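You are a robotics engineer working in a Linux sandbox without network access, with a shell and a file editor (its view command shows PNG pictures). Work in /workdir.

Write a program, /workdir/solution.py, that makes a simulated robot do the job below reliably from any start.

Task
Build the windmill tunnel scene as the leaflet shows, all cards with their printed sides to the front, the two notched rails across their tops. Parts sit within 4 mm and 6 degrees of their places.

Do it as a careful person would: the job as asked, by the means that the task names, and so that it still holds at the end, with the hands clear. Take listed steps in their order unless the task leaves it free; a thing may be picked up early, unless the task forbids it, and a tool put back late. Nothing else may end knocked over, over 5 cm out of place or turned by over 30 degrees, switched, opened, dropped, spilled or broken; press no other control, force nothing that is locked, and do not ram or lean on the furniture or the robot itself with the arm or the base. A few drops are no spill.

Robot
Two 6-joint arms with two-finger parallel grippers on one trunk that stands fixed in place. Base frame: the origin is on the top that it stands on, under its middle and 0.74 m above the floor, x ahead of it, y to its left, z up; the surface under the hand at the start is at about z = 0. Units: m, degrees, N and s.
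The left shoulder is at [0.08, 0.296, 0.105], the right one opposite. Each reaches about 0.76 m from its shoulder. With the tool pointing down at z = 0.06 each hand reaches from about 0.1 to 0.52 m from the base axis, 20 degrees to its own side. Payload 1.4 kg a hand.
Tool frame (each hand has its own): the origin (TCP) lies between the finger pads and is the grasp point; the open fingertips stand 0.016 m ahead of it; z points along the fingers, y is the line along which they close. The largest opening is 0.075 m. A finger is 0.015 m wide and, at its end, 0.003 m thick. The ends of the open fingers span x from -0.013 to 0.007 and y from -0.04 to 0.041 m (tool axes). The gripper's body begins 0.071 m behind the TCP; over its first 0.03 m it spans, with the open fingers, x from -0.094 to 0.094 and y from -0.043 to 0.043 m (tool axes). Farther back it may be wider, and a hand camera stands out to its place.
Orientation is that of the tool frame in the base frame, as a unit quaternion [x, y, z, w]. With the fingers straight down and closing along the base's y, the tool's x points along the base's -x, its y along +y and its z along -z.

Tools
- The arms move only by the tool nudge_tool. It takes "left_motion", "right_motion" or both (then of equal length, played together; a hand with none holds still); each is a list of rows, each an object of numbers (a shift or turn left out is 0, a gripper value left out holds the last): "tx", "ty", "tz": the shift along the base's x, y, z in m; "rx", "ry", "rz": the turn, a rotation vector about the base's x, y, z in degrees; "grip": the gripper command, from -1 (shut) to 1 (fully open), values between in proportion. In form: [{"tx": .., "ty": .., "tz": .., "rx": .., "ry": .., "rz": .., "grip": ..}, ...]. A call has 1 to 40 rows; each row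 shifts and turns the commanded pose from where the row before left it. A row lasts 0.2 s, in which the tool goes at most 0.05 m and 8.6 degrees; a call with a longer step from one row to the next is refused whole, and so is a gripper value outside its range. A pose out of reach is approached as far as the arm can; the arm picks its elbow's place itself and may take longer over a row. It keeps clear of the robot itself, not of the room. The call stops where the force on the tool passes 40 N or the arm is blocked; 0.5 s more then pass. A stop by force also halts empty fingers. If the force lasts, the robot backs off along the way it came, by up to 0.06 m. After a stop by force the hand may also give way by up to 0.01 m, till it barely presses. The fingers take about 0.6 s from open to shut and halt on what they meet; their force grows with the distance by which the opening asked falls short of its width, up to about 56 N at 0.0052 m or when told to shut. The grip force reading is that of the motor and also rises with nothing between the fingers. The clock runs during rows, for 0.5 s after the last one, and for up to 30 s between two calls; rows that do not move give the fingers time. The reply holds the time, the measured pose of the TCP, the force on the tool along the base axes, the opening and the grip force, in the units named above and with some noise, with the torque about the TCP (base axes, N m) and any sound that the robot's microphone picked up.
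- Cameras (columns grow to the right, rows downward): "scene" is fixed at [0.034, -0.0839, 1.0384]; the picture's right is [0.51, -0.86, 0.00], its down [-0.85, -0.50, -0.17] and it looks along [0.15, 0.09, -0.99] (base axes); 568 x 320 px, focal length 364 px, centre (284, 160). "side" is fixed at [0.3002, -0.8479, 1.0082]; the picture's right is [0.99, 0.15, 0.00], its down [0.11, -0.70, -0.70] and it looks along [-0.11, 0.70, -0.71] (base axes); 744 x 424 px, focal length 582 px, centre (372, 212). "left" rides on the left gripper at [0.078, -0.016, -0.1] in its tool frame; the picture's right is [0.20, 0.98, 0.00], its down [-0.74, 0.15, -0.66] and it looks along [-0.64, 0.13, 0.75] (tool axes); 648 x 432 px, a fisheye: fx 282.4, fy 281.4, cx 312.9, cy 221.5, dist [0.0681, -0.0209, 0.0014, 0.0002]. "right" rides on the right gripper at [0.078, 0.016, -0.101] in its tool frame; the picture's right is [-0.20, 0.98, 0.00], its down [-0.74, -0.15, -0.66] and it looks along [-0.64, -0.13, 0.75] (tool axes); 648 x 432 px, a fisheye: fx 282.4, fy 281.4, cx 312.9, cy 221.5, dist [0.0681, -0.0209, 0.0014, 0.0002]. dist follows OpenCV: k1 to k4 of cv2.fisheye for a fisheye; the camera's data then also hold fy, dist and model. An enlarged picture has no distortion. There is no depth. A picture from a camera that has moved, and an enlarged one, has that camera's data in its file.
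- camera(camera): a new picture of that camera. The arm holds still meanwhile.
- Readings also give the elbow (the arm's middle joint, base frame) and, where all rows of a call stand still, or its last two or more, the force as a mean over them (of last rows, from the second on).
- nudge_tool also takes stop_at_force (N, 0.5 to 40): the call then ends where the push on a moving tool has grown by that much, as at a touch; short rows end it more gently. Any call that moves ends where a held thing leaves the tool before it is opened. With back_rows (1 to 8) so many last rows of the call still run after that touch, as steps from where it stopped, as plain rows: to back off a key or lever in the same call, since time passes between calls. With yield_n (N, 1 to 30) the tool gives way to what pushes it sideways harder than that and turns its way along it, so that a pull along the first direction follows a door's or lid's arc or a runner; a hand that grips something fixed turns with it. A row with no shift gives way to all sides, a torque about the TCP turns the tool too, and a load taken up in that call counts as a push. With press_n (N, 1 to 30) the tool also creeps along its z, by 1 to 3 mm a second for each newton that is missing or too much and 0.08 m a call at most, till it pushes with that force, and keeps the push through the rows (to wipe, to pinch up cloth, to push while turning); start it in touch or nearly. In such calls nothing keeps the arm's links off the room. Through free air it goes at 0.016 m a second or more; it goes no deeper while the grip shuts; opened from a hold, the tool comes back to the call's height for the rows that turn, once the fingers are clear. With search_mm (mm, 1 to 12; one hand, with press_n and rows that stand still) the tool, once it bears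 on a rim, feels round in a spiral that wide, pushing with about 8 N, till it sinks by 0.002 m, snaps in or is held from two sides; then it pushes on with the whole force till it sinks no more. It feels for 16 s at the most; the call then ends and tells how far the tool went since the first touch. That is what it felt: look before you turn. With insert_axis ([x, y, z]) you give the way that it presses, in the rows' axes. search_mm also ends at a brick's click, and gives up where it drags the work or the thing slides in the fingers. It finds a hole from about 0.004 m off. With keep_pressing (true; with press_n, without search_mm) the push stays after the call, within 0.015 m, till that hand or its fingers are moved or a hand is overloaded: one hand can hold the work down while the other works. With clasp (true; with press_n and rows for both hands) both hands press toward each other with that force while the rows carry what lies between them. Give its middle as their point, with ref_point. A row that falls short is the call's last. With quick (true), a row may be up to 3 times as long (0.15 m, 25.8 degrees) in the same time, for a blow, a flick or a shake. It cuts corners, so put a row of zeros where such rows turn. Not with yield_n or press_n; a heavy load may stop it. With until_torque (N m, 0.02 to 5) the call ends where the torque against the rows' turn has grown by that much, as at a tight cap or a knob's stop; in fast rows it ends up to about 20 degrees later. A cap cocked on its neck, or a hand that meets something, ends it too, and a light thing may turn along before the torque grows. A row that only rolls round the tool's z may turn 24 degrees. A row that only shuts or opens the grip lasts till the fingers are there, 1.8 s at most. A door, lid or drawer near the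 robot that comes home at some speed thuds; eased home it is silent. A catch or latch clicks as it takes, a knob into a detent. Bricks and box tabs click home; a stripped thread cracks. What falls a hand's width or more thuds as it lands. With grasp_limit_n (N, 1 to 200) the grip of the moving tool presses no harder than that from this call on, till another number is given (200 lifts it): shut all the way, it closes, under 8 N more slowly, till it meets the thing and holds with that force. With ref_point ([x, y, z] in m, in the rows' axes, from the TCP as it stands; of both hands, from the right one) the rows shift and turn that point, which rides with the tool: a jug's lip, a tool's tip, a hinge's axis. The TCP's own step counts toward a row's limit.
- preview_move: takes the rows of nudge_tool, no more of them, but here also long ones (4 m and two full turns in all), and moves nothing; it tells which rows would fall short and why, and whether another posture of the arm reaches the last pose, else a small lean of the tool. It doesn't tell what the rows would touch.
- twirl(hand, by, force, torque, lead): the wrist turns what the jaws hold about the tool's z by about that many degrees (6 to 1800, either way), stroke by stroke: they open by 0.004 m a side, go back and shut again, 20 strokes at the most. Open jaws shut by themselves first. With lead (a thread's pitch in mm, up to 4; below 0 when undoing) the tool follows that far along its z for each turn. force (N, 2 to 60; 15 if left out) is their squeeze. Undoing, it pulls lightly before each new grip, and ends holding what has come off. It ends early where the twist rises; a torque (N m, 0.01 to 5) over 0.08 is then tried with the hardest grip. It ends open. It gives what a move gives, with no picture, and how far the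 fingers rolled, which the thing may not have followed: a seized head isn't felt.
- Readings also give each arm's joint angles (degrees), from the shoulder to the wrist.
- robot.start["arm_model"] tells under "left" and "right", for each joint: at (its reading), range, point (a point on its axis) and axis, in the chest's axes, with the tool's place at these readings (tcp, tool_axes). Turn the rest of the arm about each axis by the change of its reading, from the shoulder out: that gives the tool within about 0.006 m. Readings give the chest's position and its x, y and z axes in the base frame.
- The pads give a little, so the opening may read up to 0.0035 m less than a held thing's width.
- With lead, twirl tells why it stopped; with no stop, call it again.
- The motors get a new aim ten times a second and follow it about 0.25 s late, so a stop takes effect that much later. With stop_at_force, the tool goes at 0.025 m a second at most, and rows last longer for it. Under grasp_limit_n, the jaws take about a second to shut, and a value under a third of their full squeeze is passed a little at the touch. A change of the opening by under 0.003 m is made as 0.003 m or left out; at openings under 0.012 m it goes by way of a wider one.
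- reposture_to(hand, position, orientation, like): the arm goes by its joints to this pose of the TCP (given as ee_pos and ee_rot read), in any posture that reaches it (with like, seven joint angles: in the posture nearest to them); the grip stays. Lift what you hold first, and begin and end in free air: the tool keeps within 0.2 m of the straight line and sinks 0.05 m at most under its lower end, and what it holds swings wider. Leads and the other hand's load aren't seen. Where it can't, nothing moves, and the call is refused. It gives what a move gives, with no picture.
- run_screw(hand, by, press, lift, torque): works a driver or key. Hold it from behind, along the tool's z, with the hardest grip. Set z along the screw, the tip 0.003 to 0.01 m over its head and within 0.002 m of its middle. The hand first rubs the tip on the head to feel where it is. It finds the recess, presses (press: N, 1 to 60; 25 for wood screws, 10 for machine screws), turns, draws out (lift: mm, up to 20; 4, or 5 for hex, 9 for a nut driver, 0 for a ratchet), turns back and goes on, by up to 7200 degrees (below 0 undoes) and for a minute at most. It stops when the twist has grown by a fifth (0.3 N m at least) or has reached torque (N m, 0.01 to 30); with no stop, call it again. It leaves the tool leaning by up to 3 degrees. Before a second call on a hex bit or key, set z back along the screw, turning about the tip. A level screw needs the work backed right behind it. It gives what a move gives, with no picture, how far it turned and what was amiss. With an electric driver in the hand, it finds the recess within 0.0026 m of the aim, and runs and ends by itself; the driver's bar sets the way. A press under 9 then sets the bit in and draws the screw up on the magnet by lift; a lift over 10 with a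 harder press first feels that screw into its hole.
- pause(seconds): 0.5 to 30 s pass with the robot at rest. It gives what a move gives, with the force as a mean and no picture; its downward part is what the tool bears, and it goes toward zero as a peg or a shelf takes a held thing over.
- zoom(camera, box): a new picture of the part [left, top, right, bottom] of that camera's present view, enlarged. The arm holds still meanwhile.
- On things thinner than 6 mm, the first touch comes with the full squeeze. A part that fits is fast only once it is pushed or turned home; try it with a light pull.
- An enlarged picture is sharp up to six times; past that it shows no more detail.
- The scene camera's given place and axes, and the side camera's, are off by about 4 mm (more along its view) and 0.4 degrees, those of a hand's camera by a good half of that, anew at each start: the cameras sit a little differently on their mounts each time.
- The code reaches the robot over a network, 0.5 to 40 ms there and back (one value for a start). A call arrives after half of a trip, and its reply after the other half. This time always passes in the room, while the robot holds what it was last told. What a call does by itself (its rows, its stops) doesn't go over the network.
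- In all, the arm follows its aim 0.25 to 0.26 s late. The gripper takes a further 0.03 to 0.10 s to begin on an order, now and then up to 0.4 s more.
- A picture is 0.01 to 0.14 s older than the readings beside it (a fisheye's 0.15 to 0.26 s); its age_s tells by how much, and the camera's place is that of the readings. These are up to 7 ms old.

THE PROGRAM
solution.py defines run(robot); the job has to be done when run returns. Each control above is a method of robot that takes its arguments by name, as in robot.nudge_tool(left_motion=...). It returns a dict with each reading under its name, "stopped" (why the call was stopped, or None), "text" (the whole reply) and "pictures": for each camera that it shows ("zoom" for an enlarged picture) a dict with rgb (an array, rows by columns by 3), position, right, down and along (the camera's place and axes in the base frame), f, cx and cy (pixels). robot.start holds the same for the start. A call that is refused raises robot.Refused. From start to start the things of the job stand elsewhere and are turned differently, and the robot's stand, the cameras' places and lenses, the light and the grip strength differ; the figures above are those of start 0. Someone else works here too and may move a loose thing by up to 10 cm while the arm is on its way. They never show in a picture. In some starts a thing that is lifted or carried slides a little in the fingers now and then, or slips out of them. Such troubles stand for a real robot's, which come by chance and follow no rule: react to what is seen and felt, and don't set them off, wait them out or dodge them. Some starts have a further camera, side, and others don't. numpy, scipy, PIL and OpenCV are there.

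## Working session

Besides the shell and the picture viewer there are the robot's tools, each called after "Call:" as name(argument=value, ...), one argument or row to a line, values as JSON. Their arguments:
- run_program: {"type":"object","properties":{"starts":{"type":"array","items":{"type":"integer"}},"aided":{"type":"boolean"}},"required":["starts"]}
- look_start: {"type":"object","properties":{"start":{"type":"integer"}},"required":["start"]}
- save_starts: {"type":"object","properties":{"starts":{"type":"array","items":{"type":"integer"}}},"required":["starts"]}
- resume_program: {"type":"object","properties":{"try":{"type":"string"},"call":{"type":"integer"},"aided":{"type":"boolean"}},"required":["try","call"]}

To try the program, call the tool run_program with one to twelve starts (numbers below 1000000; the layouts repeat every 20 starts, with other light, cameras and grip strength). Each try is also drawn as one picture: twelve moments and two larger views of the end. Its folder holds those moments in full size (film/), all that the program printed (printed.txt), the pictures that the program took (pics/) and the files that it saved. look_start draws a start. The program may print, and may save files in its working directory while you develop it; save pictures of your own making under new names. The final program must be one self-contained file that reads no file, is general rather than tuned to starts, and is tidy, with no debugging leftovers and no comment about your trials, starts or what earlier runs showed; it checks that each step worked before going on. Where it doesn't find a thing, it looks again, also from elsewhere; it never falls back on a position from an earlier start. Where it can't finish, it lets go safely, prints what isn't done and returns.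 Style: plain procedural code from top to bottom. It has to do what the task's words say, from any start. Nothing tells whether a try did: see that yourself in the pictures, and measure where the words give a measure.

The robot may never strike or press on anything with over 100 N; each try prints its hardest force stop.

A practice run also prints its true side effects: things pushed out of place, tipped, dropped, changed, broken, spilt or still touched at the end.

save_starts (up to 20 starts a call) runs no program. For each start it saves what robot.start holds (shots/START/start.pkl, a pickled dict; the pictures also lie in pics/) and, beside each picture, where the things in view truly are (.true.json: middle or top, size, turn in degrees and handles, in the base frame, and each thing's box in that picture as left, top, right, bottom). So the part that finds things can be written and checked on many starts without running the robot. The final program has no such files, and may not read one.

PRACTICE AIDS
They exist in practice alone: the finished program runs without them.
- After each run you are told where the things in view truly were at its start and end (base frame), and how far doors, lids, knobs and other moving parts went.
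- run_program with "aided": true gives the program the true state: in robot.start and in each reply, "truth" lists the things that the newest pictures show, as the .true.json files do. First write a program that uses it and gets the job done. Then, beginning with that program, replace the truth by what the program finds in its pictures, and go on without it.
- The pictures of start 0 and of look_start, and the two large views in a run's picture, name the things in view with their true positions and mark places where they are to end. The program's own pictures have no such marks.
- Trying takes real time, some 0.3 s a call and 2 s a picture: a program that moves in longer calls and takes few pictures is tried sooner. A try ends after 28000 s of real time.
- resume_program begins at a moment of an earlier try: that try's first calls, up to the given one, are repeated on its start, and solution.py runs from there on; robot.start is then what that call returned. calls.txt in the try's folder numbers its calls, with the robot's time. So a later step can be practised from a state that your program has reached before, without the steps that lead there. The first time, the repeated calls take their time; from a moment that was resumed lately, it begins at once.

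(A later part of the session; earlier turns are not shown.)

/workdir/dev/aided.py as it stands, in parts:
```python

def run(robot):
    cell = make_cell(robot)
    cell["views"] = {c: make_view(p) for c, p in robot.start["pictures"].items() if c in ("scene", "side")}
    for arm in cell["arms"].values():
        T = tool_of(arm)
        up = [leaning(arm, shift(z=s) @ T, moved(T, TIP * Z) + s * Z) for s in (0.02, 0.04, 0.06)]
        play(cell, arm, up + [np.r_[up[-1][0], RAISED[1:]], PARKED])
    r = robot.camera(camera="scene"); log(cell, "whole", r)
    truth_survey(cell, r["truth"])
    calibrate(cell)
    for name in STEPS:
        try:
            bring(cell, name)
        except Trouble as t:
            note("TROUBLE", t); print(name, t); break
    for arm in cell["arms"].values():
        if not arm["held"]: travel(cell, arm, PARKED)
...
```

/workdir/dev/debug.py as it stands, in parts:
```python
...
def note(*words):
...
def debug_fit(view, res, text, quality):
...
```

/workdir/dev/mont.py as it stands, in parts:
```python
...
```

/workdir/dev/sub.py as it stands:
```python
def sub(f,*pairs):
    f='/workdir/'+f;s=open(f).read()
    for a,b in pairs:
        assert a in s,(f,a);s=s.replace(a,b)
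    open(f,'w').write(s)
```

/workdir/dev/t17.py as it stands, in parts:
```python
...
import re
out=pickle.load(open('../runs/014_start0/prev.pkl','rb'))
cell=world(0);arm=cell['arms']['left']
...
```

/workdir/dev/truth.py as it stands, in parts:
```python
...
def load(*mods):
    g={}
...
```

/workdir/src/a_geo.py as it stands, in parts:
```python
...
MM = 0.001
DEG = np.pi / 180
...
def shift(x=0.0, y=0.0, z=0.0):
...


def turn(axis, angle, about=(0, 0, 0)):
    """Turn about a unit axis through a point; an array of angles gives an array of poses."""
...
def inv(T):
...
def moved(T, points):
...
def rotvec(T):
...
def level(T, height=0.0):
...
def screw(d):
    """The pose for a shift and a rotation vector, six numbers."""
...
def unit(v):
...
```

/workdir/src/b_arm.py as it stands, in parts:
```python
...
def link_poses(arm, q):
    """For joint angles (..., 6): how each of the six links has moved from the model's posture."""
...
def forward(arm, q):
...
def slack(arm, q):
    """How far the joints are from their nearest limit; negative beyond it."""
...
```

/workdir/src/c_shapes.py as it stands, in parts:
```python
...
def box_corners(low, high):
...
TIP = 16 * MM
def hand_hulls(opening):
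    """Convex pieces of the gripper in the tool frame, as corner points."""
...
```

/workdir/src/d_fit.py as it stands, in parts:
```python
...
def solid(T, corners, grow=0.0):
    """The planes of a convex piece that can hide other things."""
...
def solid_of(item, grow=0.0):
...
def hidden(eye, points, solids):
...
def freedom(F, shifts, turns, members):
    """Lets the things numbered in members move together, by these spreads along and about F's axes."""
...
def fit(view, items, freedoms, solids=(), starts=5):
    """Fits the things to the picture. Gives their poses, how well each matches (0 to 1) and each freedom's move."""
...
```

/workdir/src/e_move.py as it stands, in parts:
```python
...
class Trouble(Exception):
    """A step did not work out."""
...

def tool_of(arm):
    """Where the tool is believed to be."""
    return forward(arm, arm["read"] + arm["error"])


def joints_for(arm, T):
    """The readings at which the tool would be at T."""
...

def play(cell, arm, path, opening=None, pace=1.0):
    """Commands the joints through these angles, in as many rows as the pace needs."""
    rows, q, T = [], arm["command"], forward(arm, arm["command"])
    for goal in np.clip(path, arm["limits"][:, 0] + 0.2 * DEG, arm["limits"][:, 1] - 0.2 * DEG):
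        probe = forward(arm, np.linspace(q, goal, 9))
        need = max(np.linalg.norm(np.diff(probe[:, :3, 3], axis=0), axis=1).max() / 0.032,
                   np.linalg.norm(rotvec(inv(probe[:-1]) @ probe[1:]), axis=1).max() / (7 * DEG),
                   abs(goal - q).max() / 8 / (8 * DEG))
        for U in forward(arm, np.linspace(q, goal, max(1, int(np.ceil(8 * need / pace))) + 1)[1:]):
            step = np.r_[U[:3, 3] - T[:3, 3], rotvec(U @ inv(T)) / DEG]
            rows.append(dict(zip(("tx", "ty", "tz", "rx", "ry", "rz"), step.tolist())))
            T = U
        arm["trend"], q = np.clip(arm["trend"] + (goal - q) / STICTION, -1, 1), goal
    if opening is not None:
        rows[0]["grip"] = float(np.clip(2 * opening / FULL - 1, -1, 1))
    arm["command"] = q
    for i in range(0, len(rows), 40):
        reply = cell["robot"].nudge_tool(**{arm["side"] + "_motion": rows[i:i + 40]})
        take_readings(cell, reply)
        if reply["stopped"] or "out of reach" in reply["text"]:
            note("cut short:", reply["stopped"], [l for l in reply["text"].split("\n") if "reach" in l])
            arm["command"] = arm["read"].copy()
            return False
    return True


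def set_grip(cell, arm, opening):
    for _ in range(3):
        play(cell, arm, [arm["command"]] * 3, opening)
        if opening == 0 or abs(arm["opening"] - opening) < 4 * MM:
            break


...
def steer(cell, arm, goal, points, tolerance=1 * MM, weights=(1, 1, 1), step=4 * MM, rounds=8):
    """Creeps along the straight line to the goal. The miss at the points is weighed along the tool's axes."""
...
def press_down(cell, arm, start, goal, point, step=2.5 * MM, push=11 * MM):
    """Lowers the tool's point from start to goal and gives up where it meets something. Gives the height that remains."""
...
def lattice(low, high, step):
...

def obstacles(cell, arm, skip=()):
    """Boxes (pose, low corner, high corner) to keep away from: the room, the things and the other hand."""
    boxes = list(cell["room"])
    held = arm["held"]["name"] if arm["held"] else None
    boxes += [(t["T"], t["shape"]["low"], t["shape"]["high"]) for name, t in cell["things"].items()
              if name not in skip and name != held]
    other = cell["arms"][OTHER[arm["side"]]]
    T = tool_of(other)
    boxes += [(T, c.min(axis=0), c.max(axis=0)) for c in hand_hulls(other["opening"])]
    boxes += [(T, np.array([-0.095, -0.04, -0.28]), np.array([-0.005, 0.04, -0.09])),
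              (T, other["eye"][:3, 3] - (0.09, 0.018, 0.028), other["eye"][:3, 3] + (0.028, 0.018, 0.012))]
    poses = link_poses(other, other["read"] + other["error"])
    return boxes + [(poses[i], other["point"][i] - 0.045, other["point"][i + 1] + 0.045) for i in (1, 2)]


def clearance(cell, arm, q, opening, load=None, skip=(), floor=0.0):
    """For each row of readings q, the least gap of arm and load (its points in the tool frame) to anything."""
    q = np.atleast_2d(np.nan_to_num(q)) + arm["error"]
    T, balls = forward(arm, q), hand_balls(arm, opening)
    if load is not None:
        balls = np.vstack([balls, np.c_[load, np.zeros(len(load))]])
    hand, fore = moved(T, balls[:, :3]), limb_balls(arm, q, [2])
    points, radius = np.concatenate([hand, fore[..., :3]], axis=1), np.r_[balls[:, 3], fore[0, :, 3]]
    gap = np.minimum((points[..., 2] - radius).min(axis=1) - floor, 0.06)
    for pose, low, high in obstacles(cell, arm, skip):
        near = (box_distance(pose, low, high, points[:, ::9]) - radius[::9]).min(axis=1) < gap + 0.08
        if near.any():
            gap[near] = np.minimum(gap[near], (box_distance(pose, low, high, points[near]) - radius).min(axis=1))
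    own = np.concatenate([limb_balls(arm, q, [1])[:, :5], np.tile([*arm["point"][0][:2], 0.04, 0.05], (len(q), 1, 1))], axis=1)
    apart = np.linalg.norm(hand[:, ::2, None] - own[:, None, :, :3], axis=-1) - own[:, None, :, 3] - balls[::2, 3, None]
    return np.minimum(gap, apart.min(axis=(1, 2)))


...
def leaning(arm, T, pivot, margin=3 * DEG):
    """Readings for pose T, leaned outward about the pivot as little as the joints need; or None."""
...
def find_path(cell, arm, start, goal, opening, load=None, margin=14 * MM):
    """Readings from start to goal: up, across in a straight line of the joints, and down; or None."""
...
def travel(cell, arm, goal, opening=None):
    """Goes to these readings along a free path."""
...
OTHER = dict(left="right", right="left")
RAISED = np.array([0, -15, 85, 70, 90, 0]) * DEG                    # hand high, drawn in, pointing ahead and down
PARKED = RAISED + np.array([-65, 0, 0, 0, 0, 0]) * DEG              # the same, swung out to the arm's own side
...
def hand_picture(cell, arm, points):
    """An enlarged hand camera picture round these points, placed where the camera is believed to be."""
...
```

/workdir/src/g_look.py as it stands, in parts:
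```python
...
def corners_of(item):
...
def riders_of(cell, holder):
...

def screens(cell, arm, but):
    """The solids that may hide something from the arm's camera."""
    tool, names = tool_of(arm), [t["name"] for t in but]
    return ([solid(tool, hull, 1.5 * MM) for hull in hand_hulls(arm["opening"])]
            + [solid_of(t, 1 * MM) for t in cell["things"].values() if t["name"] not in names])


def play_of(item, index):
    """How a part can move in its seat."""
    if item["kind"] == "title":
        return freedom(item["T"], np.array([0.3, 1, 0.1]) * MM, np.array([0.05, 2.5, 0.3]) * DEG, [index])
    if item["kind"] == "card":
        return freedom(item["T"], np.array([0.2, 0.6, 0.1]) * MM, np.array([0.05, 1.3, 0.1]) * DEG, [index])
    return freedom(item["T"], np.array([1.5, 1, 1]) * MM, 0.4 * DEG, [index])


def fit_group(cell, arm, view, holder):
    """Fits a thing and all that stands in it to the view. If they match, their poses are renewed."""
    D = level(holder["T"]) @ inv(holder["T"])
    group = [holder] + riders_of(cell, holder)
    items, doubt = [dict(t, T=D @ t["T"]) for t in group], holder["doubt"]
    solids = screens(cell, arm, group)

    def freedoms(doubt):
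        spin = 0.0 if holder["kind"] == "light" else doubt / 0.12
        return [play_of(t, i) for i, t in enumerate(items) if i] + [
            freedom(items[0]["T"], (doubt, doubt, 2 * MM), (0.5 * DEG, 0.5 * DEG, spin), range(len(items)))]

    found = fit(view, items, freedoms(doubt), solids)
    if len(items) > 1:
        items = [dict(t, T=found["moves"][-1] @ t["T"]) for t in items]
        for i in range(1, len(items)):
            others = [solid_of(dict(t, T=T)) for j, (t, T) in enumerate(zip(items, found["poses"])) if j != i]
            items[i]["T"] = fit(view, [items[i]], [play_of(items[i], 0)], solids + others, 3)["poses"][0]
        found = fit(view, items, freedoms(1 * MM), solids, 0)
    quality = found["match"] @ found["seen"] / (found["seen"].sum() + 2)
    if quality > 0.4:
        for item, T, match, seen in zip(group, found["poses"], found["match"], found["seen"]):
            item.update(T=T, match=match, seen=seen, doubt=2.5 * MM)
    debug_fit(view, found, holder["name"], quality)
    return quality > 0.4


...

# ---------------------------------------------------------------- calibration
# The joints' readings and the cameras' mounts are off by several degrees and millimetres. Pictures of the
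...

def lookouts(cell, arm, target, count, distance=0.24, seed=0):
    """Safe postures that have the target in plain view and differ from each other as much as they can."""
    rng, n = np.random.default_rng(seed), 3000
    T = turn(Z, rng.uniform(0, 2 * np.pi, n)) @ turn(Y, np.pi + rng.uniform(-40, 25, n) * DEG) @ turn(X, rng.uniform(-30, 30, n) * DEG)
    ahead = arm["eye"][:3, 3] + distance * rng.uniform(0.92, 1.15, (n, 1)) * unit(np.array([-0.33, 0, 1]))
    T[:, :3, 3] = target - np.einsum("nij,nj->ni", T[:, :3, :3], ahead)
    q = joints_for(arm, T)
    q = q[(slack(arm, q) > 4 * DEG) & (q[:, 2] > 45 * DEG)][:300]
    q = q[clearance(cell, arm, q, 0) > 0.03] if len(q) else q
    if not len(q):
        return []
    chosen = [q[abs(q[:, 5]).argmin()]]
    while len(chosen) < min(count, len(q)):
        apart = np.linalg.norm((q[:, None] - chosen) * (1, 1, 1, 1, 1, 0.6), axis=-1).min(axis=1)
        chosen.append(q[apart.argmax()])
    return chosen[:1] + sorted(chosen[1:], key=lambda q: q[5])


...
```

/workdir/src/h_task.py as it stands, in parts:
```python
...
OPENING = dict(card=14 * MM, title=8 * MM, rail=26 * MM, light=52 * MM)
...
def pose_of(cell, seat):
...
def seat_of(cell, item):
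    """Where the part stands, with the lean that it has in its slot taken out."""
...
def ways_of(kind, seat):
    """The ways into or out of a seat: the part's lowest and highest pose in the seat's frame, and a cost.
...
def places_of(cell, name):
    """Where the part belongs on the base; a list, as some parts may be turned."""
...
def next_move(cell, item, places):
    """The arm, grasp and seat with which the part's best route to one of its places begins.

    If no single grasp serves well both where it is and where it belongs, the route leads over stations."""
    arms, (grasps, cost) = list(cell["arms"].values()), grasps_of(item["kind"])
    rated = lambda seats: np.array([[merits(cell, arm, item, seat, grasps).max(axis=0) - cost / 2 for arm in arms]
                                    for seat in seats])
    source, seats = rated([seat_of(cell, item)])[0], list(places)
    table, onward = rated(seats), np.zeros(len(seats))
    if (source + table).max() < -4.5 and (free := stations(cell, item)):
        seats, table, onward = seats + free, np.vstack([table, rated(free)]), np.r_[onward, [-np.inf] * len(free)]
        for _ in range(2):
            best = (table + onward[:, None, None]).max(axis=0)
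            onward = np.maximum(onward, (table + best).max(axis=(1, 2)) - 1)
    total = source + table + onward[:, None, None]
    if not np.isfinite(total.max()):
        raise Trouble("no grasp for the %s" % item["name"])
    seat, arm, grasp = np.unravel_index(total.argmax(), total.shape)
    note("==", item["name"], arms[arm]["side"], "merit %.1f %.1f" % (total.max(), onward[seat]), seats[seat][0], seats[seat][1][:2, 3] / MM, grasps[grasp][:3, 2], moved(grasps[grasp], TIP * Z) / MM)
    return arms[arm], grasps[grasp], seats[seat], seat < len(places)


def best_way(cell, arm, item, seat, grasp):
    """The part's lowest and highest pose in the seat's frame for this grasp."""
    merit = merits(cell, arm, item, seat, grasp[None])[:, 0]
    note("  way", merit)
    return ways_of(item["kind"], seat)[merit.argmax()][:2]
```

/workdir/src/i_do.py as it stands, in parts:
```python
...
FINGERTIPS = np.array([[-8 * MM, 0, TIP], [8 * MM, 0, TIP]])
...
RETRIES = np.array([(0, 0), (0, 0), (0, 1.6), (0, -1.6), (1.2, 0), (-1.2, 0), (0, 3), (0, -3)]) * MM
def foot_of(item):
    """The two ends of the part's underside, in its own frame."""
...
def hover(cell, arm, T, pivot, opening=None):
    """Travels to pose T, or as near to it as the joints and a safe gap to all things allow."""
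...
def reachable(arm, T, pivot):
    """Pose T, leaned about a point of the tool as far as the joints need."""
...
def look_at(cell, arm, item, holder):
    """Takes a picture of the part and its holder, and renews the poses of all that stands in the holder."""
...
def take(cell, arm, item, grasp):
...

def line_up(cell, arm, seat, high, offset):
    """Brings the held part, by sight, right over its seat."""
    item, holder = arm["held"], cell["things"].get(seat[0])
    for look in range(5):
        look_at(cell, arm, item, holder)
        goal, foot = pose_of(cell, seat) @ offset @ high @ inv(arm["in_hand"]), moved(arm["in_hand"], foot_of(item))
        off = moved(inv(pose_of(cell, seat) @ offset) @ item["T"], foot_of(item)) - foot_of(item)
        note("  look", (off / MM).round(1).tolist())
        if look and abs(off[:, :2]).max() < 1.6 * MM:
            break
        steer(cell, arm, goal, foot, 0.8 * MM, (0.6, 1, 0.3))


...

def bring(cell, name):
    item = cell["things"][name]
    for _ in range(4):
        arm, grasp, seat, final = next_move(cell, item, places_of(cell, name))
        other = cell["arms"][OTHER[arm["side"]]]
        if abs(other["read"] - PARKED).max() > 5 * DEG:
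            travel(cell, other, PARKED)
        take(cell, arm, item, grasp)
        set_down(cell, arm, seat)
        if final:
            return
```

```bash
cd /workdir/dev && python3 - <<'E'
import pickle,collections,re
out=pickle.load(open('../runs/014_start0/prev.pkl','rb'))
print(collections.Counter(re.sub(r'[\d.]+(, \d+)*','N',t) for _,t in out).most_common(8))
print(max((t for _,t in out),key=len))
from sub import sub
sub('src/e_move.py',
('''def play(cell, arm, path, opening=None, pace=1.0):''','''def rows_through(poses):
    steps = np.c_[np.diff(poses[:, :3, 3], axis=0), rotvec(poses[1:] @ inv(poses[:-1])) / DEG]
    return [dict(zip(("tx", "ty", "tz", "rx", "ry", "rz"), step)) for step in steps.tolist()]


def play(cell, arm, path, opening=None, pace=1.0):'''),
('''    rows, q, T = [], arm["command"], forward(arm, arm["command"])
''','''    rows, q = [], arm["command"]
'''),
('''        for U in forward(arm, np.linspace(q, goal, max(1, int(np.ceil(8 * need / pace))) + 1)[1:]):
            step = np.r_[U[:3, 3] - T[:3, 3], rotvec(U @ inv(T)) / DEG]
            rows.append(dict(zip(("tx", "ty", "tz", "rx", "ry", "rz"), step.tolist())))
            T = U
''','''        rows += rows_through(forward(arm, np.linspace(q, goal, max(1, int(np.ceil(8 * need / pace))) + 1)))
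'''),
('''def set_grip(''','''def allowed(cell, arm, q):
    """Whether the robot, which keeps a wide berth of its own body, would go to these readings."""
    rows = rows_through(forward(arm, np.vstack([np.linspace(arm["command"], np.r_[q[0], RAISED[1:5], q[5]], 12)[:-1],
                                                np.linspace(np.r_[q[0], RAISED[1:5], q[5]], q, 16)])))
    return "last pose" not in cell["robot"].preview_move(**{arm["side"] + "_motion": rows})["text"]


def set_grip('''),
('''def obstacles(cell, arm, skip=()):''','''def body_of(arm):
    """Convex pieces (pose, corners) that cover the arm and its hand; the hand's come first."""
    T, links, eye = tool_of(arm), link_poses(arm, arm["read"] + arm["error"]), arm["eye"][:3, 3]
    return ([(T, corners) for corners in hand_hulls(arm["opening"])]
            + [(T, box_corners((-0.095, -0.04, -0.28), (-0.005, 0.04, -0.09))),
               (T, box_corners(eye - (0.09, 0.018, 0.028), eye + (0.028, 0.018, 0.012)))]
            + [(links[i], box_corners(arm["point"][i] - 0.045, arm["point"][i + 1] + 0.045)) for i in (1, 2)])


def obstacles(cell, arm, skip=()):'''),
('''    other = cell["arms"][OTHER[arm["side"]]]
    T = tool_of(other)
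    boxes += [(T, c.min(axis=0), c.max(axis=0)) for c in hand_hulls(other["opening"])]
    boxes += [(T, np.array([-0.095, -0.04, -0.28]), np.array([-0.005, 0.04, -0.09])),
              (T, other["eye"][:3, 3] - (0.09, 0.018, 0.028), other["eye"][:3, 3] + (0.028, 0.018, 0.012))]
    poses = link_poses(other, other["read"] + other["error"])
    return boxes + [(poses[i], other["point"][i] - 0.045, other["point"][i + 1] + 0.045) for i in (1, 2)]
''','''    return boxes + [(T, c.min(axis=0), c.max(axis=0)) for T, c in body_of(other_arm(cell, arm))]
'''),
('''    return np.minimum(gap, apart.min(axis=(1, 2)))''','''    apart = apart.min(axis=(1, 2))
    # The robot's own check often forbids the last 25 mm to its body, so they count as a very small gap.
    return np.minimum(gap, np.maximum(apart - 25 * MM, np.minimum(apart, 2 * MM + apart / 10)))'''),
('''def tool_of(arm):''','''def other_arm(cell, arm):
    return cell["arms"][OTHER[arm["side"]]]


def tool_of(arm):'''))
s=open('../src/g_look.py').read()
i=s.index('def screens');j=s.index('def play_of')
s=s[:i]+'''def screens(cell, arm, but):
    """The solids that may hide something from the arm's camera."""
    names, pieces = [t["name"] for t in but], body_of(arm)[:-4] + body_of(other_arm(cell, arm))
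    return ([solid(T, corners, 1.5 * MM) for T, corners in pieces]
            + [solid_of(t, 1 * MM) for t in cell["things"].values() if t["name"] not in names])


'''+s[j:]
i=s.index('def fit_group');j=s.index('# ---------------------------------------------------------------- calibration')
s=s[:i]+'''def match_group(cell, arm, view, group):
    """Fits a thing, and the things after it that stand in it, to the view. Gives the fit, or None if it is poor."""
    D = level(group[0]["T"]) @ inv(group[0]["T"])
    items, solids = [dict(t, T=D @ t["T"]) for t in group], screens(cell, arm, group)

    def freedoms(doubt):
        spin = 0.0 if group[0]["kind"] == "light" else doubt / 0.12
        return [play_of(t, i) for i, t in enumerate(items) if i] + [
            freedom(items[0]["T"], (doubt, doubt, 2 * MM), (0.5 * DEG, 0.5 * DEG, spin), range(len(items)))]

    found = fit(view, items, freedoms(group[0]["doubt"]), solids)
    if len(items) > 1:
        items = [dict(t, T=found["moves"][-1] @ t["T"]) for t in items]
        for i in range(1, len(items)):
            others = [solid_of(dict(t, T=T)) for j, (t, T) in enumerate(zip(items, found["poses"])) if j != i]
            items[i]["T"] = fit(view, [items[i]], [play_of(items[i], 0)], solids + others, 3)["poses"][0]
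        found = fit(view, items, freedoms(1 * MM), solids, 0)
    quality = found["match"] @ found["seen"] / (found["seen"].sum() + 2)
    debug_fit(view, found, group[0]["name"], quality)
    return found if quality > 0.4 else None


def fit_group(cell, arm, view, holder):
    """Renews the poses of a thing and of all that stands in it from the view. Gives whether they are there."""
    group = [holder] + riders_of(cell, holder)
    found = match_group(cell, arm, view, group)
    if found:
        for item, T, match, seen in zip(group, found["poses"], found["match"], found["seen"]):
            item.update(T=T, match=match, seen=seen, doubt=2.5 * MM)
    return bool(found)


def slid_to(arm, in_hand):
    """The held part's pose in the hand, changed only by what it can slide between the pads."""
    pads = shift(z=TIP / 2)
    D = inv(pads) @ in_hand @ inv(arm["in_hand"]) @ pads
    return pads @ screw(np.r_[D[:3, 3] * (1, 0, 1), rotvec(D) * (0, 1, 0)]) @ inv(pads) @ arm["in_hand"]


def fit_held(cell, arm, view):
    """Measures how the held part sits in the fingers, with the hand's own camera. Gives whether it is there.

    This camera sees a card almost edge on, so the card counts as having slid only where that is plain."""
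    item, tool = arm["held"], tool_of(arm)
    solids, slide = screens(cell, arm, [item]), (1.5 if item["kind"] == "light" else 0.3) * MM

    def fitted(slide, starts):
        free = freedom(tool @ shift(z=TIP / 2), (slide, 0.8 * MM, slide), (0.3 * DEG, slide / 0.13, 0.3 * DEG), [0])
        return fit(view, [dict(item, T=tool @ arm["as_taken"])], [free], solids, starts)

    found = fitted(slide, 3)
    if found["match"][0] < 0.65 and (slid := fitted(7 * MM, 8))["match"][0] > found["match"][0] + 0.15:
        note("  slid %.2f -> %.2f" % (found["match"][0], slid["match"][0]))
        found, arm["as_taken"] = slid, inv(tool) @ slid["poses"][0]
    debug_fit(view, found, "held " + item["name"], found["match"][0])
    if found["match"][0] < 0.4:
        return False
    item["T"], arm["in_hand"] = found["poses"][0], inv(tool) @ found["poses"][0]
    return True


def postures_facing(cell, arm, target, near, far, tilt):
    """Safe postures in which the arm's camera has the target in the clear part of its view."""
    rng, n = np.random.default_rng(0), 6000
    T = (turn(Z, rng.uniform(0, 2 * np.pi, n)) @ turn(Y, np.pi + rng.uniform(-1, 0.8, n) * tilt)
         @ turn(X, rng.uniform(-0.75, 0.75, n) * tilt))
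    ahead = arm["eye"][:3, 3] + rng.uniform(near, far, (n, 1)) * unit(np.array([-0.33, 0, 1]))
    T[:, :3, 3] = target - np.einsum("nij,nj->ni", T[:, :3, :3], ahead)
    q = joints_for(arm, T)
    q = q[(slack(arm, q) > 4 * DEG) & (q[:, 2] > 45 * DEG)][:400]
    return q[clearance(cell, arm, q, arm["opening"]) > 0.035] if len(q) else q


def go_watch(cell, watcher, item):
    """Takes the free arm to where its camera sees as much as it can of the part's face. Gives whether it went."""
    points = moved(item["T"], lattice(item["shape"]["low"], item["shape"]["high"], 0.035))
    q = postures_facing(cell, watcher, points.mean(axis=0), 0.24, 0.42, 65 * DEG)
    if not len(q):
        return False
    eyes, solids = (forward(watcher, q + watcher["error"]) @ watcher["eye"])[:, :3, 3], screens(cell, watcher, [item])[7:]
    facing = abs(unit(eyes - points.mean(axis=0)) @ item["T"][:3, np.argmin(item["shape"]["high"])])
    seen = np.array([1 - hidden(eye, points, solids).mean() for eye in eyes])
    score = seen * (0.3 + np.minimum(facing, 0.75)) - 0.04 * np.linalg.norm(q - RAISED, axis=1)
    for i in np.argsort(-score)[:5]:
        path = find_path(cell, watcher, watcher["read"], q[i], watcher["opening"], margin=0.025)
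        note("  watch seen %.2f facing %.2f" % (seen[i], facing[i]), q[i] / DEG, path is not None)
        if path and play(cell, watcher, path + [q[i]]):
            return True
    return False


def watch(cell, watcher, item, holder, free):
    """The part's pose as the free arm's camera sees it beside the holder, or None where it isn't plain."""
    view = hand_picture(cell, watcher, np.vstack([corners_of(holder), corners_of(item)]))
    found = match_group(cell, watcher, view, [dict(holder, doubt=4 * MM)] + [t for t in riders_of(cell, holder) if t is not item])
    if not found:
        return None
    D = found["poses"][0] @ inv(holder["T"])
    found = fit(view, [dict(item, T=D @ item["T"])], [dict(free, F=D @ free["F"])], screens(cell, watcher, [item]), 8)
    debug_fit(view, found, "watch " + item["name"], found["match"][0])
    return inv(D) @ found["poses"][0] if found["match"][0] > 0.5 and found["seen"][0] > 8 else None


'''+s[j:]
i=s.index('def lookouts');j=s.index('    if not len(q):\n        return []')
s=s[:i]+'''def lookouts(cell, arm, target, count):
    """Postures that have the target in view and differ from each other as much as they can."""
    q = postures_facing(cell, arm, target, 0.22, 0.28, 40 * DEG)
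'''+s[j:]
open('../src/g_look.py','w').write(s)
sub('src/h_task.py',('''    total = source + table + onward[:, None, None]
    if not np.isfinite(total.max()):
        raise Trouble("no grasp for the %s" % item["name"])
    seat, arm, grasp = np.unravel_index(total.argmax(), total.shape)
    note("==", item["name"], arms[arm]["side"], "merit %.1f %.1f" % (total.max(), onward[seat]), seats[seat][0], seats[seat][1][:2, 3] / MM, grasps[grasp][:3, 2], moved(grasps[grasp], TIP * Z) / MM)
    return arms[arm], grasps[grasp], seats[seat], seat < len(places)
''','''    total = source + table + onward[:, None, None]
    while np.isfinite(total.max()):
        s, a, g = np.unravel_index(total.argmax(), total.shape)
        arm, grasp = arms[a], grasps[g]
        note("==", item["name"], arm["side"], "merit %.1f %.1f" % (total.max(), onward[s]), seats[s][0], seats[s][1][:2, 3] / MM, grasp[:3, 2], moved(grasp, TIP * Z) / MM)
        if not permitted(cell, arm, item, seat_of(cell, item), grasp):
            total[:, a, g] = -np.inf
        elif not permitted(cell, arm, item, seats[s], grasp):
            total[s, a, g] = -np.inf
        else:
            return arm, grasp, seats[s], s < len(places)
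    raise Trouble("no grasp for the %s" % item["name"])
'''),
('''    note("  way", merit)
    return ways_of(item["kind"], seat)[merit.argmax()][:2]
''','''    return ways_of(item["kind"], seat)[merit.argmax()][:2]


def permitted(cell, arm, item, seat, grasp):
    """Whether the robot would let the hand go to this seat and rise from it."""
    low, high = [pose_of(cell, seat) @ end @ grasp for end in best_way(cell, arm, item, seat, grasp)]
    over = leaning(arm, shift(z=0.03) @ high, moved(high, TIP * Z) + 0.03 * Z)
    return over is not None and all(allowed(cell, arm, q) for q in (joints_for(arm, low), joints_for(arm, high), over))
'''))
s=open('../src/i_do.py').read()
i=s.index('def line_up');j=s.index('def bring')
s=s[:i]+'''def line_up(cell, arm, seat, high, watcher):
    """Brings the held part, by sight, right over its seat."""
    item, holder = arm["held"], cell["things"].get(seat[0])
    for look in range(5):
        look_at(cell, arm, item, holder)
        if watcher and look == 1:
            free = freedom(tool_of(arm) @ shift(z=TIP / 2), np.array([4, 1, 4]) * MM, np.array([0.4, 2.5, 0.4]) * DEG, [0])
            if (T := watch(cell, watcher, item, holder, free)) is not None:
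                note("  watched", ((moved(inv(item["T"]) @ T, foot_of(item)) - foot_of(item)) / MM).round(1).tolist())
                arm["in_hand"] = arm["as_taken"] = slid_to(arm, inv(tool_of(arm)) @ T)
                item["T"] = tool_of(arm) @ arm["in_hand"]
        off = moved(inv(pose_of(cell, seat) @ high) @ item["T"], foot_of(item)) - foot_of(item)
        note("  look", (off / MM).round(1).tolist())
        if look and abs(off[:, :2]).max() < 1.6 * MM and np.ptp(off[:, 2]) < 2.5 * MM:
            break
        steer(cell, arm, pose_of(cell, seat) @ high @ inv(arm["in_hand"]), moved(arm["in_hand"], foot_of(item)),
              0.8 * MM, (0.6, 1, 0.3))


def lower_into(cell, arm, seat, watcher):
    """Lines the held part up and lowers it into its seat; lifts it and tries again where it doesn't go in."""
    item = arm["held"]
    low, high = best_way(cell, arm, item, seat, inv(arm["in_hand"]))
    tool_at = lambda T: pose_of(cell, seat) @ T @ inv(arm["in_hand"])
    for across, along in RETRIES:
        offset = shift(across, along) if item["kind"] != "rail" else shift(along, across)
        line_up(cell, arm, seat, offset @ high, watcher)
        left = press_down(cell, arm, tool_at(offset @ high), tool_at(shift(z=-2 * MM) @ low), arm["in_hand"][:3, 3]) - 2 * MM
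        note("  left %.1f" % (left / MM))
        if left < max(0.4 * (high[2, 3] - low[2, 3] - 4 * MM), 1.5 * MM):
            return
        steer(cell, arm, tool_at(shift(z=1 * MM) @ high), moved(arm["in_hand"], foot_of(item)), 2 * MM, rounds=3)
    raise Trouble("the %s doesn't go into its place" % item["name"])


def withdraw(cell, arm, item):
    """Draws the open fingers up off the part."""
    rise = max(corners_of(item)[:, 2].max() - moved(tool_of(arm), TIP * Z)[2], 0) + 8 * MM
    steer(cell, arm, reachable(arm, shift(z=rise) @ tool_of(arm), TIP * Z), FINGERTIPS, 3 * MM, step=5 * MM, rounds=2)


def set_down(cell, arm, seat):
    item, watcher = arm["held"], other_arm(cell, arm)
    T = shift(z=9 * MM) @ pose_of(cell, seat) @ best_way(cell, arm, item, seat, inv(arm["in_hand"]))[1]
    hover(cell, arm, T @ inv(arm["in_hand"]), T[:3, 3])
    if not seat[0] or item["kind"] == "light" or not go_watch(cell, watcher, item):
        watcher = None
    lower_into(cell, arm, seat, watcher)
    set_grip(cell, arm, OPENING[item["kind"]])
    arm["held"] = None
    item.update(T=pose_of(cell, seat), on=seat[0])
    holder = cell["things"][seat[0] or item["name"]]
    if watcher:
        item["T"] = pose_of(cell, seat) @ shift(z=3 * MM)
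        T = watch(cell, watcher, item, holder, freedom(item["T"], np.array([0.7, 1.2, 6]) * MM, np.array([2, 3, 0.5]) * DEG, [0]))
        item["T"] = pose_of(cell, seat)
        if T is not None:
            note("  seated", ((moved(inv(item["T"]) @ T, foot_of(item)) - foot_of(item)) / MM).round(1).tolist(), rotvec(inv(item["T"]) @ T) / DEG)
    withdraw(cell, arm, item)
    look_at(cell, arm, item, holder)
    note("  set", item["name"], "match %.2f" % item["match"], (inv(pose_of(cell, seat)) @ item["T"])[:3, 3] / MM, rotvec(inv(pose_of(cell, seat)) @ item["T"]) / DEG)


def park(cell, arm):
    if abs(arm["read"] - PARKED).max() > 5 * DEG:
        travel(cell, arm, PARKED)


def bring(cell, name):
    item = cell["things"][name]
    for _ in range(4):
        for arm in cell["arms"].values():
            park(cell, arm)
        arm, grasp, seat, final = next_move(cell, item, places_of(cell, name))
        take(cell, arm, item, grasp)
        set_down(cell, arm, seat)
        if final:
            return
'''
open('../src/i_do.py','w').write(s)
E
cd .. && ./build.sh dev/aided.py
```

```text
[('every row is in reach', 388), ("left hand would fall short: row N (row N: the arm would meet the robot's body; short by N m and N degrees; no clear posture reaches the last pose from here)", 67), ("left hand would fall short: row N (row N: the arm would meet the robot's body; short by N m and N degrees; no clear posture reaches the last pose from here; it does with the tool turned by [-NN, -N] degrees about the base axes)", 15), ("left hand would fall short: row N (row N: the arm would meet the robot's body; short by N m and N degrees; no clear posture reaches the last pose from here; it does with the tool turned by [NNN] degrees about the base axes)", 8), ("left hand would fall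 short: row N (row N: the arm would meet the robot's body; short by N m and N degrees; another posture of the arm reaches the last pose)", 7), ("left hand would fall short: row N (row N: the arm would meet the robot's body; short by N m and N degrees; no clear posture reaches the last pose from here; it does with the tool turned by [-NNN] degrees about the base axes)", 5), ("left hand would fall short: row N (row N: the arm would meet the robot's body; short by N m and N degrees; no clear posture reaches the last pose from here; it does with the tool turned by [NN, -N] degrees about the base axes)", 4), ("left hand would fall short: row N (row N: the arm would meet the robot's body; short by N m and N degrees; no clear posture reaches the last pose from here; it does with the tool turned by [-N, -N, -N] degrees about the base axes)", 3)]
left hand would fall short: row 22, 23, 24, 25, 26, 27, 28, 29, 30 (row 22: the arm would meet the robot's body; short by 0.008 m and 1.0 degrees; no clear posture reaches the last pose from here; it does with the tool turned by [-27.0, -8.0, -10.0] degrees about the base axes)
```

Call:
run_program(
  starts=[0,3],
  aided=true,
)

```text
start 0: the program ran to its end; ended at 88 s after 40 calls; force stops 0; side effects: none; picture: runs/015_start0/film.png
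truly, at the start (base frame, m): slotted base middle [0.353, 0.106, 0.012], turned -89.0 degrees; cream arch card middle [0.392, 0.311, 0.063], turned -67.0 degrees; pink tulip card middle [0.32, -0.136, 0.063], turned -56.0 degrees; yellow fence card middle [0.325, 0.284, 0.063], turned -67.0 degrees; green tree card middle [0.35, -0.116, 0.063], turned -56.0 degrees; red windmill card middle [0.291, -0.157, 0.063], turned -56.0 degrees; blue sky card middle [0.358, 0.298, 0.063], turned -67.0 degrees; white title card middle [0.26, -0.178, 0.023], turned -56.0 degrees; battery tea light middle [0.077, 0.074, 0.018], turned -74.0 degrees; notched top rail middle [0.161, 0.311, 0.012], turned 22.0 degrees; notched top rail middle [0.222, 0.279, 0.012], turned 1.0 degrees; card rack middle [0.36, 0.298, 0.01], turned -67.0 degrees; spacing stick middle [0.31, -0.29, 0.007], turned 0.0 degrees; spacing stick middle [0.31, -0.345, 0.007], turned 0.0 degrees; letter t block middle [0.39, -0.417, 0.012], turned -90.0 degrees; letter d block middle [0.315, -0.417, 0.012], turned -90.0 degrees
truly, at the end (base frame, m): slotted base middle [0.353, 0.106, 0.012], turned -89.0 degrees; cream arch card middle [0.392, 0.311, 0.063], turned -67.0 degrees; pink tulip card middle [0.32, -0.136, 0.063], turned -56.0 degrees; yellow fence card middle [0.325, 0.284, 0.063], turned -67.0 degrees; green tree card middle [0.35, -0.116, 0.063], turned -56.0 degrees; red windmill card middle [0.291, -0.157, 0.063], turned -56.0 degrees; blue sky card middle [0.358, 0.298, 0.063], turned -67.0 degrees; white title card middle [0.26, -0.178, 0.023], turned -56.0 degrees; battery tea light middle [0.123, 0.025, 0.018], turned -73.0 degrees; notched top rail middle [0.161, 0.311, 0.012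], turned 22.0 degrees; notched top rail middle [0.222, 0.279, 0.012], turned 1.0 degrees; thumb nut middle [0.177, -0.48, 0.006], turned 90.0 degrees; red clamp bar middle [0.188, -0.63, 0.005], turned -90.0 degrees; letter e block middle [0.24, -0.485, 0.012], turned -90.0 degrees; brad tin middle [0.255, 0.655, 0.008], turned -80.0 degrees; letter n block middle [0.24, -0.417, 0.012], turned -90.0 degrees
light the light isn't where it was

start 3: the program ran to its end; ended at 725 s after 631 calls; force stops 0; side effects: none; picture: runs/015_start3/film.png
truly, at the start (base frame, m): slotted base middle [0.221, 0.113, 0.012], turned -87.0 degrees; cream arch card middle [0.45, 0.279, 0.063], turned -96.0 degrees; pink tulip card middle [0.41, -0.121, 0.063], turned -100.0 degrees; yellow fence card middle [0.379, 0.286, 0.063], turned -96.0 degrees; green tree card middle [0.446, -0.127, 0.063], turned -100.0 degrees; red windmill card middle [0.375, -0.115, 0.063], turned -100.0 degrees; blue sky card middle [0.414, 0.283, 0.063], turned -96.0 degrees; white title card middle [0.337, -0.108, 0.023], turned -100.0 degrees; battery tea light middle [0.204, -0.025, 0.018], turned -104.0 degrees; notched top rail middle [0.186, 0.285, 0.012], turned -8.0 degrees; notched top rail middle [0.274, 0.294, 0.012], turned 9.0 degrees; spacing stick middle [0.36, -0.29, 0.007], turned 0.0 degrees; card rack middle [0.416, 0.283, 0.01], turned -96.0 degrees; spacing stick middle [0.36, -0.345, 0.007], turned 0.0 degrees; letter d block middle [0.365, -0.417, 0.012], turned -90.0 degrees; letter t block middle [0.44, -0.417, 0.012], turned -90.0 degrees
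truly, at the end (base frame, m): slotted base middle [0.221, 0.113, 0.012], turned -87.0 degrees; cream arch card middle [0.155, 0.11, 0.066], turned -87.0 degrees; pink tulip card middle [0.177, 0.111, 0.066], turned -87.0 degrees; yellow fence card middle [0.199, 0.112, 0.066], turned -87.0 degrees; green tree card middle [0.221, 0.113, 0.066], turned -87.0 degrees; red windmill card middle [0.243, 0.114, 0.066], turned -87.0 degrees; blue sky card middle [0.265, 0.115, 0.066], turned -87.0 degrees; white title card middle [0.127, 0.107, 0.026], turned -87.0 degrees; battery tea light middle [0.303, 0.117, 0.033], turned 112.0 degrees; notched top rail middle [0.212, 0.068, 0.121], turned 93.0 degrees; notched top rail middle [0.208, 0.158, 0.121], turned 93.0 degrees; red clamp bar middle [0.238, -0.63, 0.005], turned -90.0 degrees; letter e block middle [0.29, -0.485, 0.012], turned -90.0 degrees; brad tin middle [0.305, 0.655, 0.008], turned -80.0 degrees; letter n block middle [0.29, -0.417, 0.012], turned -90.0 degrees; leaf block middle [0.365, -0.485, 0.012], turned -90.0 degrees
```

```bash
cd /workdir
cut -c1-150 runs/015_start3/notes.txt | grep -v "  look"
```

```text
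[7] left 6 misfit 3.7 [-0.4 -0.1  0.1 -0.9 -0.8  3.6] [-0.3  0.5  2.7] [224.7 107.7]
[13] right 6 misfit 3.7 [-0.2 -0.1  0.7 -1.6  0.9 -1.1] [ 1.3  1.8 -0.8] [227.7 110.8]
[13] == light left merit -1.1 0.0 base [82.  0.] [ 0.  0. -1.] [ 0.   0.  10.5]
[14] took light opening 35.8
[17]   left 0.3
[18]   set light match 0.88 [ 0.1 -0.6  0.9] [ 0.1 -0.2 -0. ]
[18] == blue left merit -1.9 0.0 base [44.  0.] [ 0.  -0.1 -1. ] [ 0.  0. 98.]
[19] took blue opening 1.6
[20]   watch seen 0.96 facing 0.79 [110.8 -46.5 131.5  56.4 138.5  79.3] True
[23]   watched [[-4.1, -2.4, 3.1], [-5.6, -2.4, 2.2]]
[24]   slid 0.59 -> 0.87
[24]   left 0.4
[25]   seated [[1.2, -0.6, 2.3], [-2.5, -0.6, 1.4]] [-0.4 -0.4  1.6]
[26]   set blue match 0.81 [-0.1  0.1 -0. ] [-0.   0.4 -0.1]
[26] == red right merit -2.6 0.0 base [22.  0.] [ 0.   0.3 -0.9] [ 0.  0. 98.]
[27] took red opening 1.9
[28]   watch seen 0.96 facing 0.77 [ 90.6 -45.3 117.7  83.4 130.2  46.1] True
[31]   watched [[-0.0, 0.2, -0.8], [0.2, 0.2, 0.4]]
[31]   left -1.5
[32]   seated [[-0.2, 1.9, 1.4], [-0.0, 1.9, 1.9]] [ 0.2 -2.2 -0.1]
[33]   set red match 0.74 [ 0.4 -0.2  0. ] [-0.  -1.1  0.1]
[33] == green right merit -3.2 0.0 base [0. 0.] [ 0.   0.3 -0.9] [ 0.  0. 98.]
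[34] took green opening 1.9
[35]   watch seen 0.92 facing 0.49 [ 36.7 -54.8 116.2  77.   81.9 -25. ] True
[38]   watched [[-0.4, -0.3, -0.5], [0.8, -0.4, 0.2]]
[38]   left -1.6
[39]   seated [[0.0, 0.9, 0.5], [0.3, 0.9, 0.4]] [-0.1 -0.3 -0.1]
[40]   set green match 0.75 [0.4 0.1 0. ] [-0.   0.7  0.1]
[40] == yellow left merit -1.9 0.0 base [-22.   0.] [ 0.  -0.1 -1. ] [ 0.  0. 98.]
[41] took yellow opening 1.9
[42]   watch seen 0.96 facing 0.61 [ 75.3 -44.  124.   51.2  96.6  61.6] True
[45]   watched [[-0.8, -1.6, 1.5], [-1.7, -1.6, 0.0]]
[46]   left 0.7
[47]   seated [[0.6, -1.0, 0.1], [-0.6, -1.0, -0.0]] [-0.1  0.8  0.5]
[48]   set yellow match 0.74 [0.1 0.7 0. ] [ 0.   0.6 -0.1]
[48] == pink right merit -2.3 0.0 base [-44.   0.] [ 0.   0.3 -1. ] [ 0.  0. 98.]
[49] took pink opening 1.9
[52]   left -1.0
[53]   set pink match 0.79 [0.1 0.2 0. ] [-0.   0.3  0.1]
[53] == cream left merit -2.5 0.0 base [-66.   0.] [ 0.  -0.1 -1. ] [ 0.  0. 98.]
[54] took cream opening 1.6
[55]   watch seen 0.96 facing 0.52 [ 70.4 -57.4 139.9  40.1  86.5  43.5] True
[58]   watched [[-0.6, -1.7, 2.0], [-0.7, -1.7, 1.7]]
[58]   left 0.3
[59]   seated [[0.2, -0.2, 0.5], [-0.8, -0.2, 1.1]] [0.3 0.4 0.4]
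[60]   set cream match 0.79 [-0.  1. -0.] [-0.  -0.4  0.1]
[60] == rail 1 left merit -2.7 0.0 base [-11. -45.] [-0.3  0.  -1. ] [ 0.   0.  15.8]
[61] took rail 1 opening 11.2
[62]   watch seen 0.90 facing 0.81 [ 27.9 -42.  108.6  71.9  53.8   3.8] True
[65]   watched [[4.3, 2.3, 0.1], [4.3, 1.2, -1.4]]
[66]   slid 0.45 -> 0.69
[66]   left 1.6
[67]   seated [[0.1, 2.5, 0.9], [0.1, 1.3, 0.4]] [-0.5  0.2 -0.5]
[68]   set rail 1 match 0.88 [-1.  -0.4  1.5] [-0.4  0.1  0.1]
[68] == rail 2 left merit -1.3 0.0 base [-11.  45.] [-0.2  0.  -1. ] [ 0.   0.  15.2]
[69] took rail 2 opening 10.9
[70]   watch seen 0.90 facing 0.89 [ 43.5 -20.2  83.6  78.   61.9 -18.6] True
[73]   watched [[1.4, 0.1, -0.3], [1.4, -0.3, 0.5]]
[74]   left -0.3
[75]   seated [[1.0, -0.7, -0.2], [1.0, -0.9, -0.2]] [-0.9 -0.  -0.1]
[76]   set rail 2 match 0.86 [-0.3 -0.5  1.6] [ 0.   0.4 -0.1]
[76] == title left merit -2.5 0.0 base [-95.   0.] [ 0.  -0.3 -0.9] [ 0. -9. 27.]
[77] took title opening 1.6
[78]   watch seen 0.89 facing 0.33 [ 48.9 -23.7 132.4  31.8  44.3 -54.8] True
[79]   slid 0.56 -> 0.76
[81]   watched [[-0.2, -1.7, -4.7], [-0.4, -1.7, -3.2]]
[82]   left -1.9
[84]   set title match 0.68 [ 0.  -0.1  0. ] [ 0.   1.1 -0. ]
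```

View /workdir/runs/015_start3/film.png

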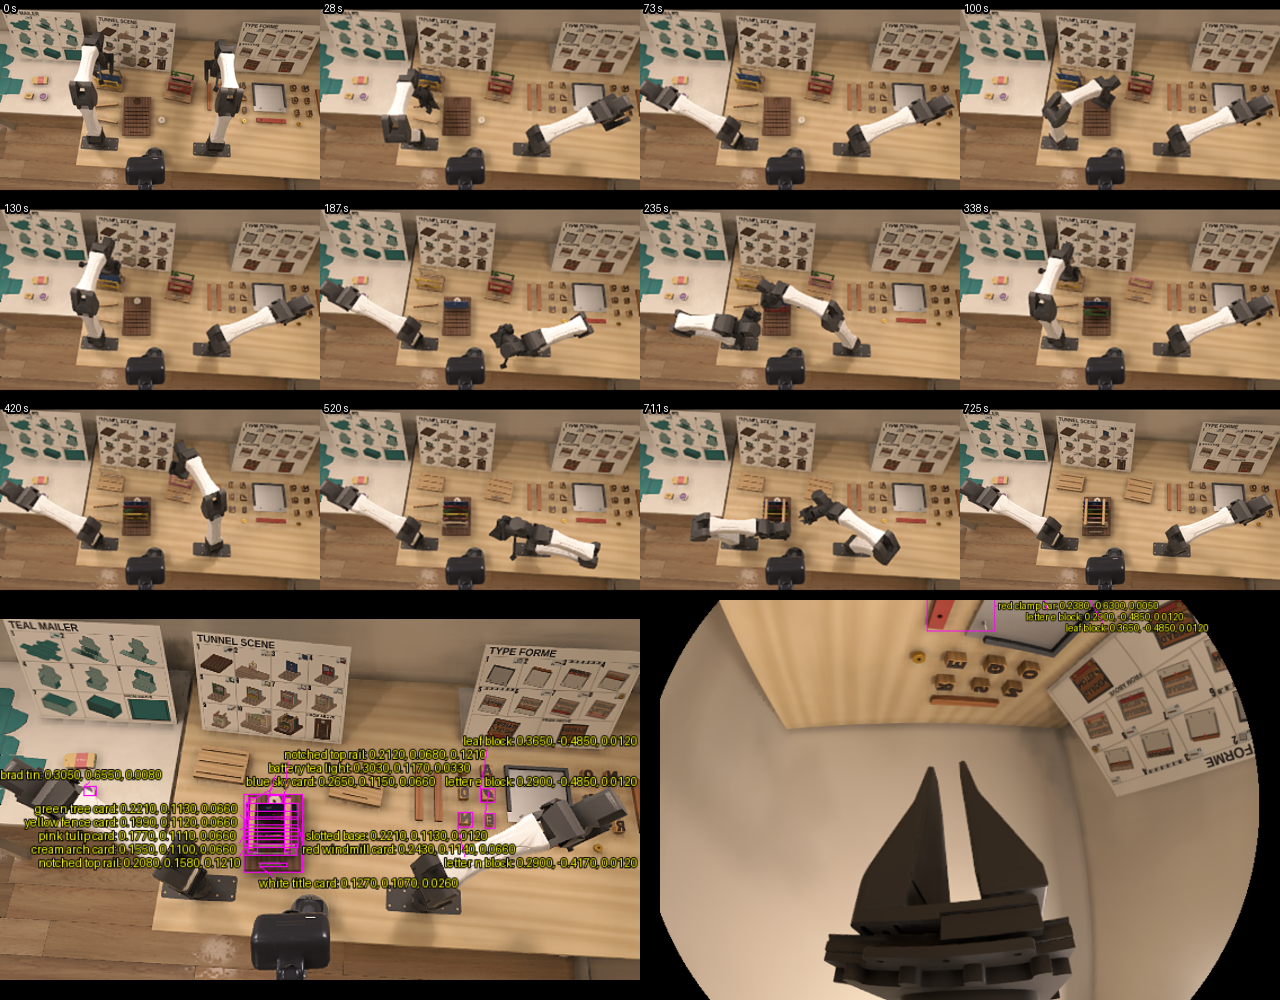

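```bash
cd /workdir/runs/015_start3 && python3 ../../dev/mont.py 3 0.95 fit023.jpg fit045.jpg fit058.jpg fit065.jpg fit081.jpg fit083.jpg
```

```text
(no output)
```

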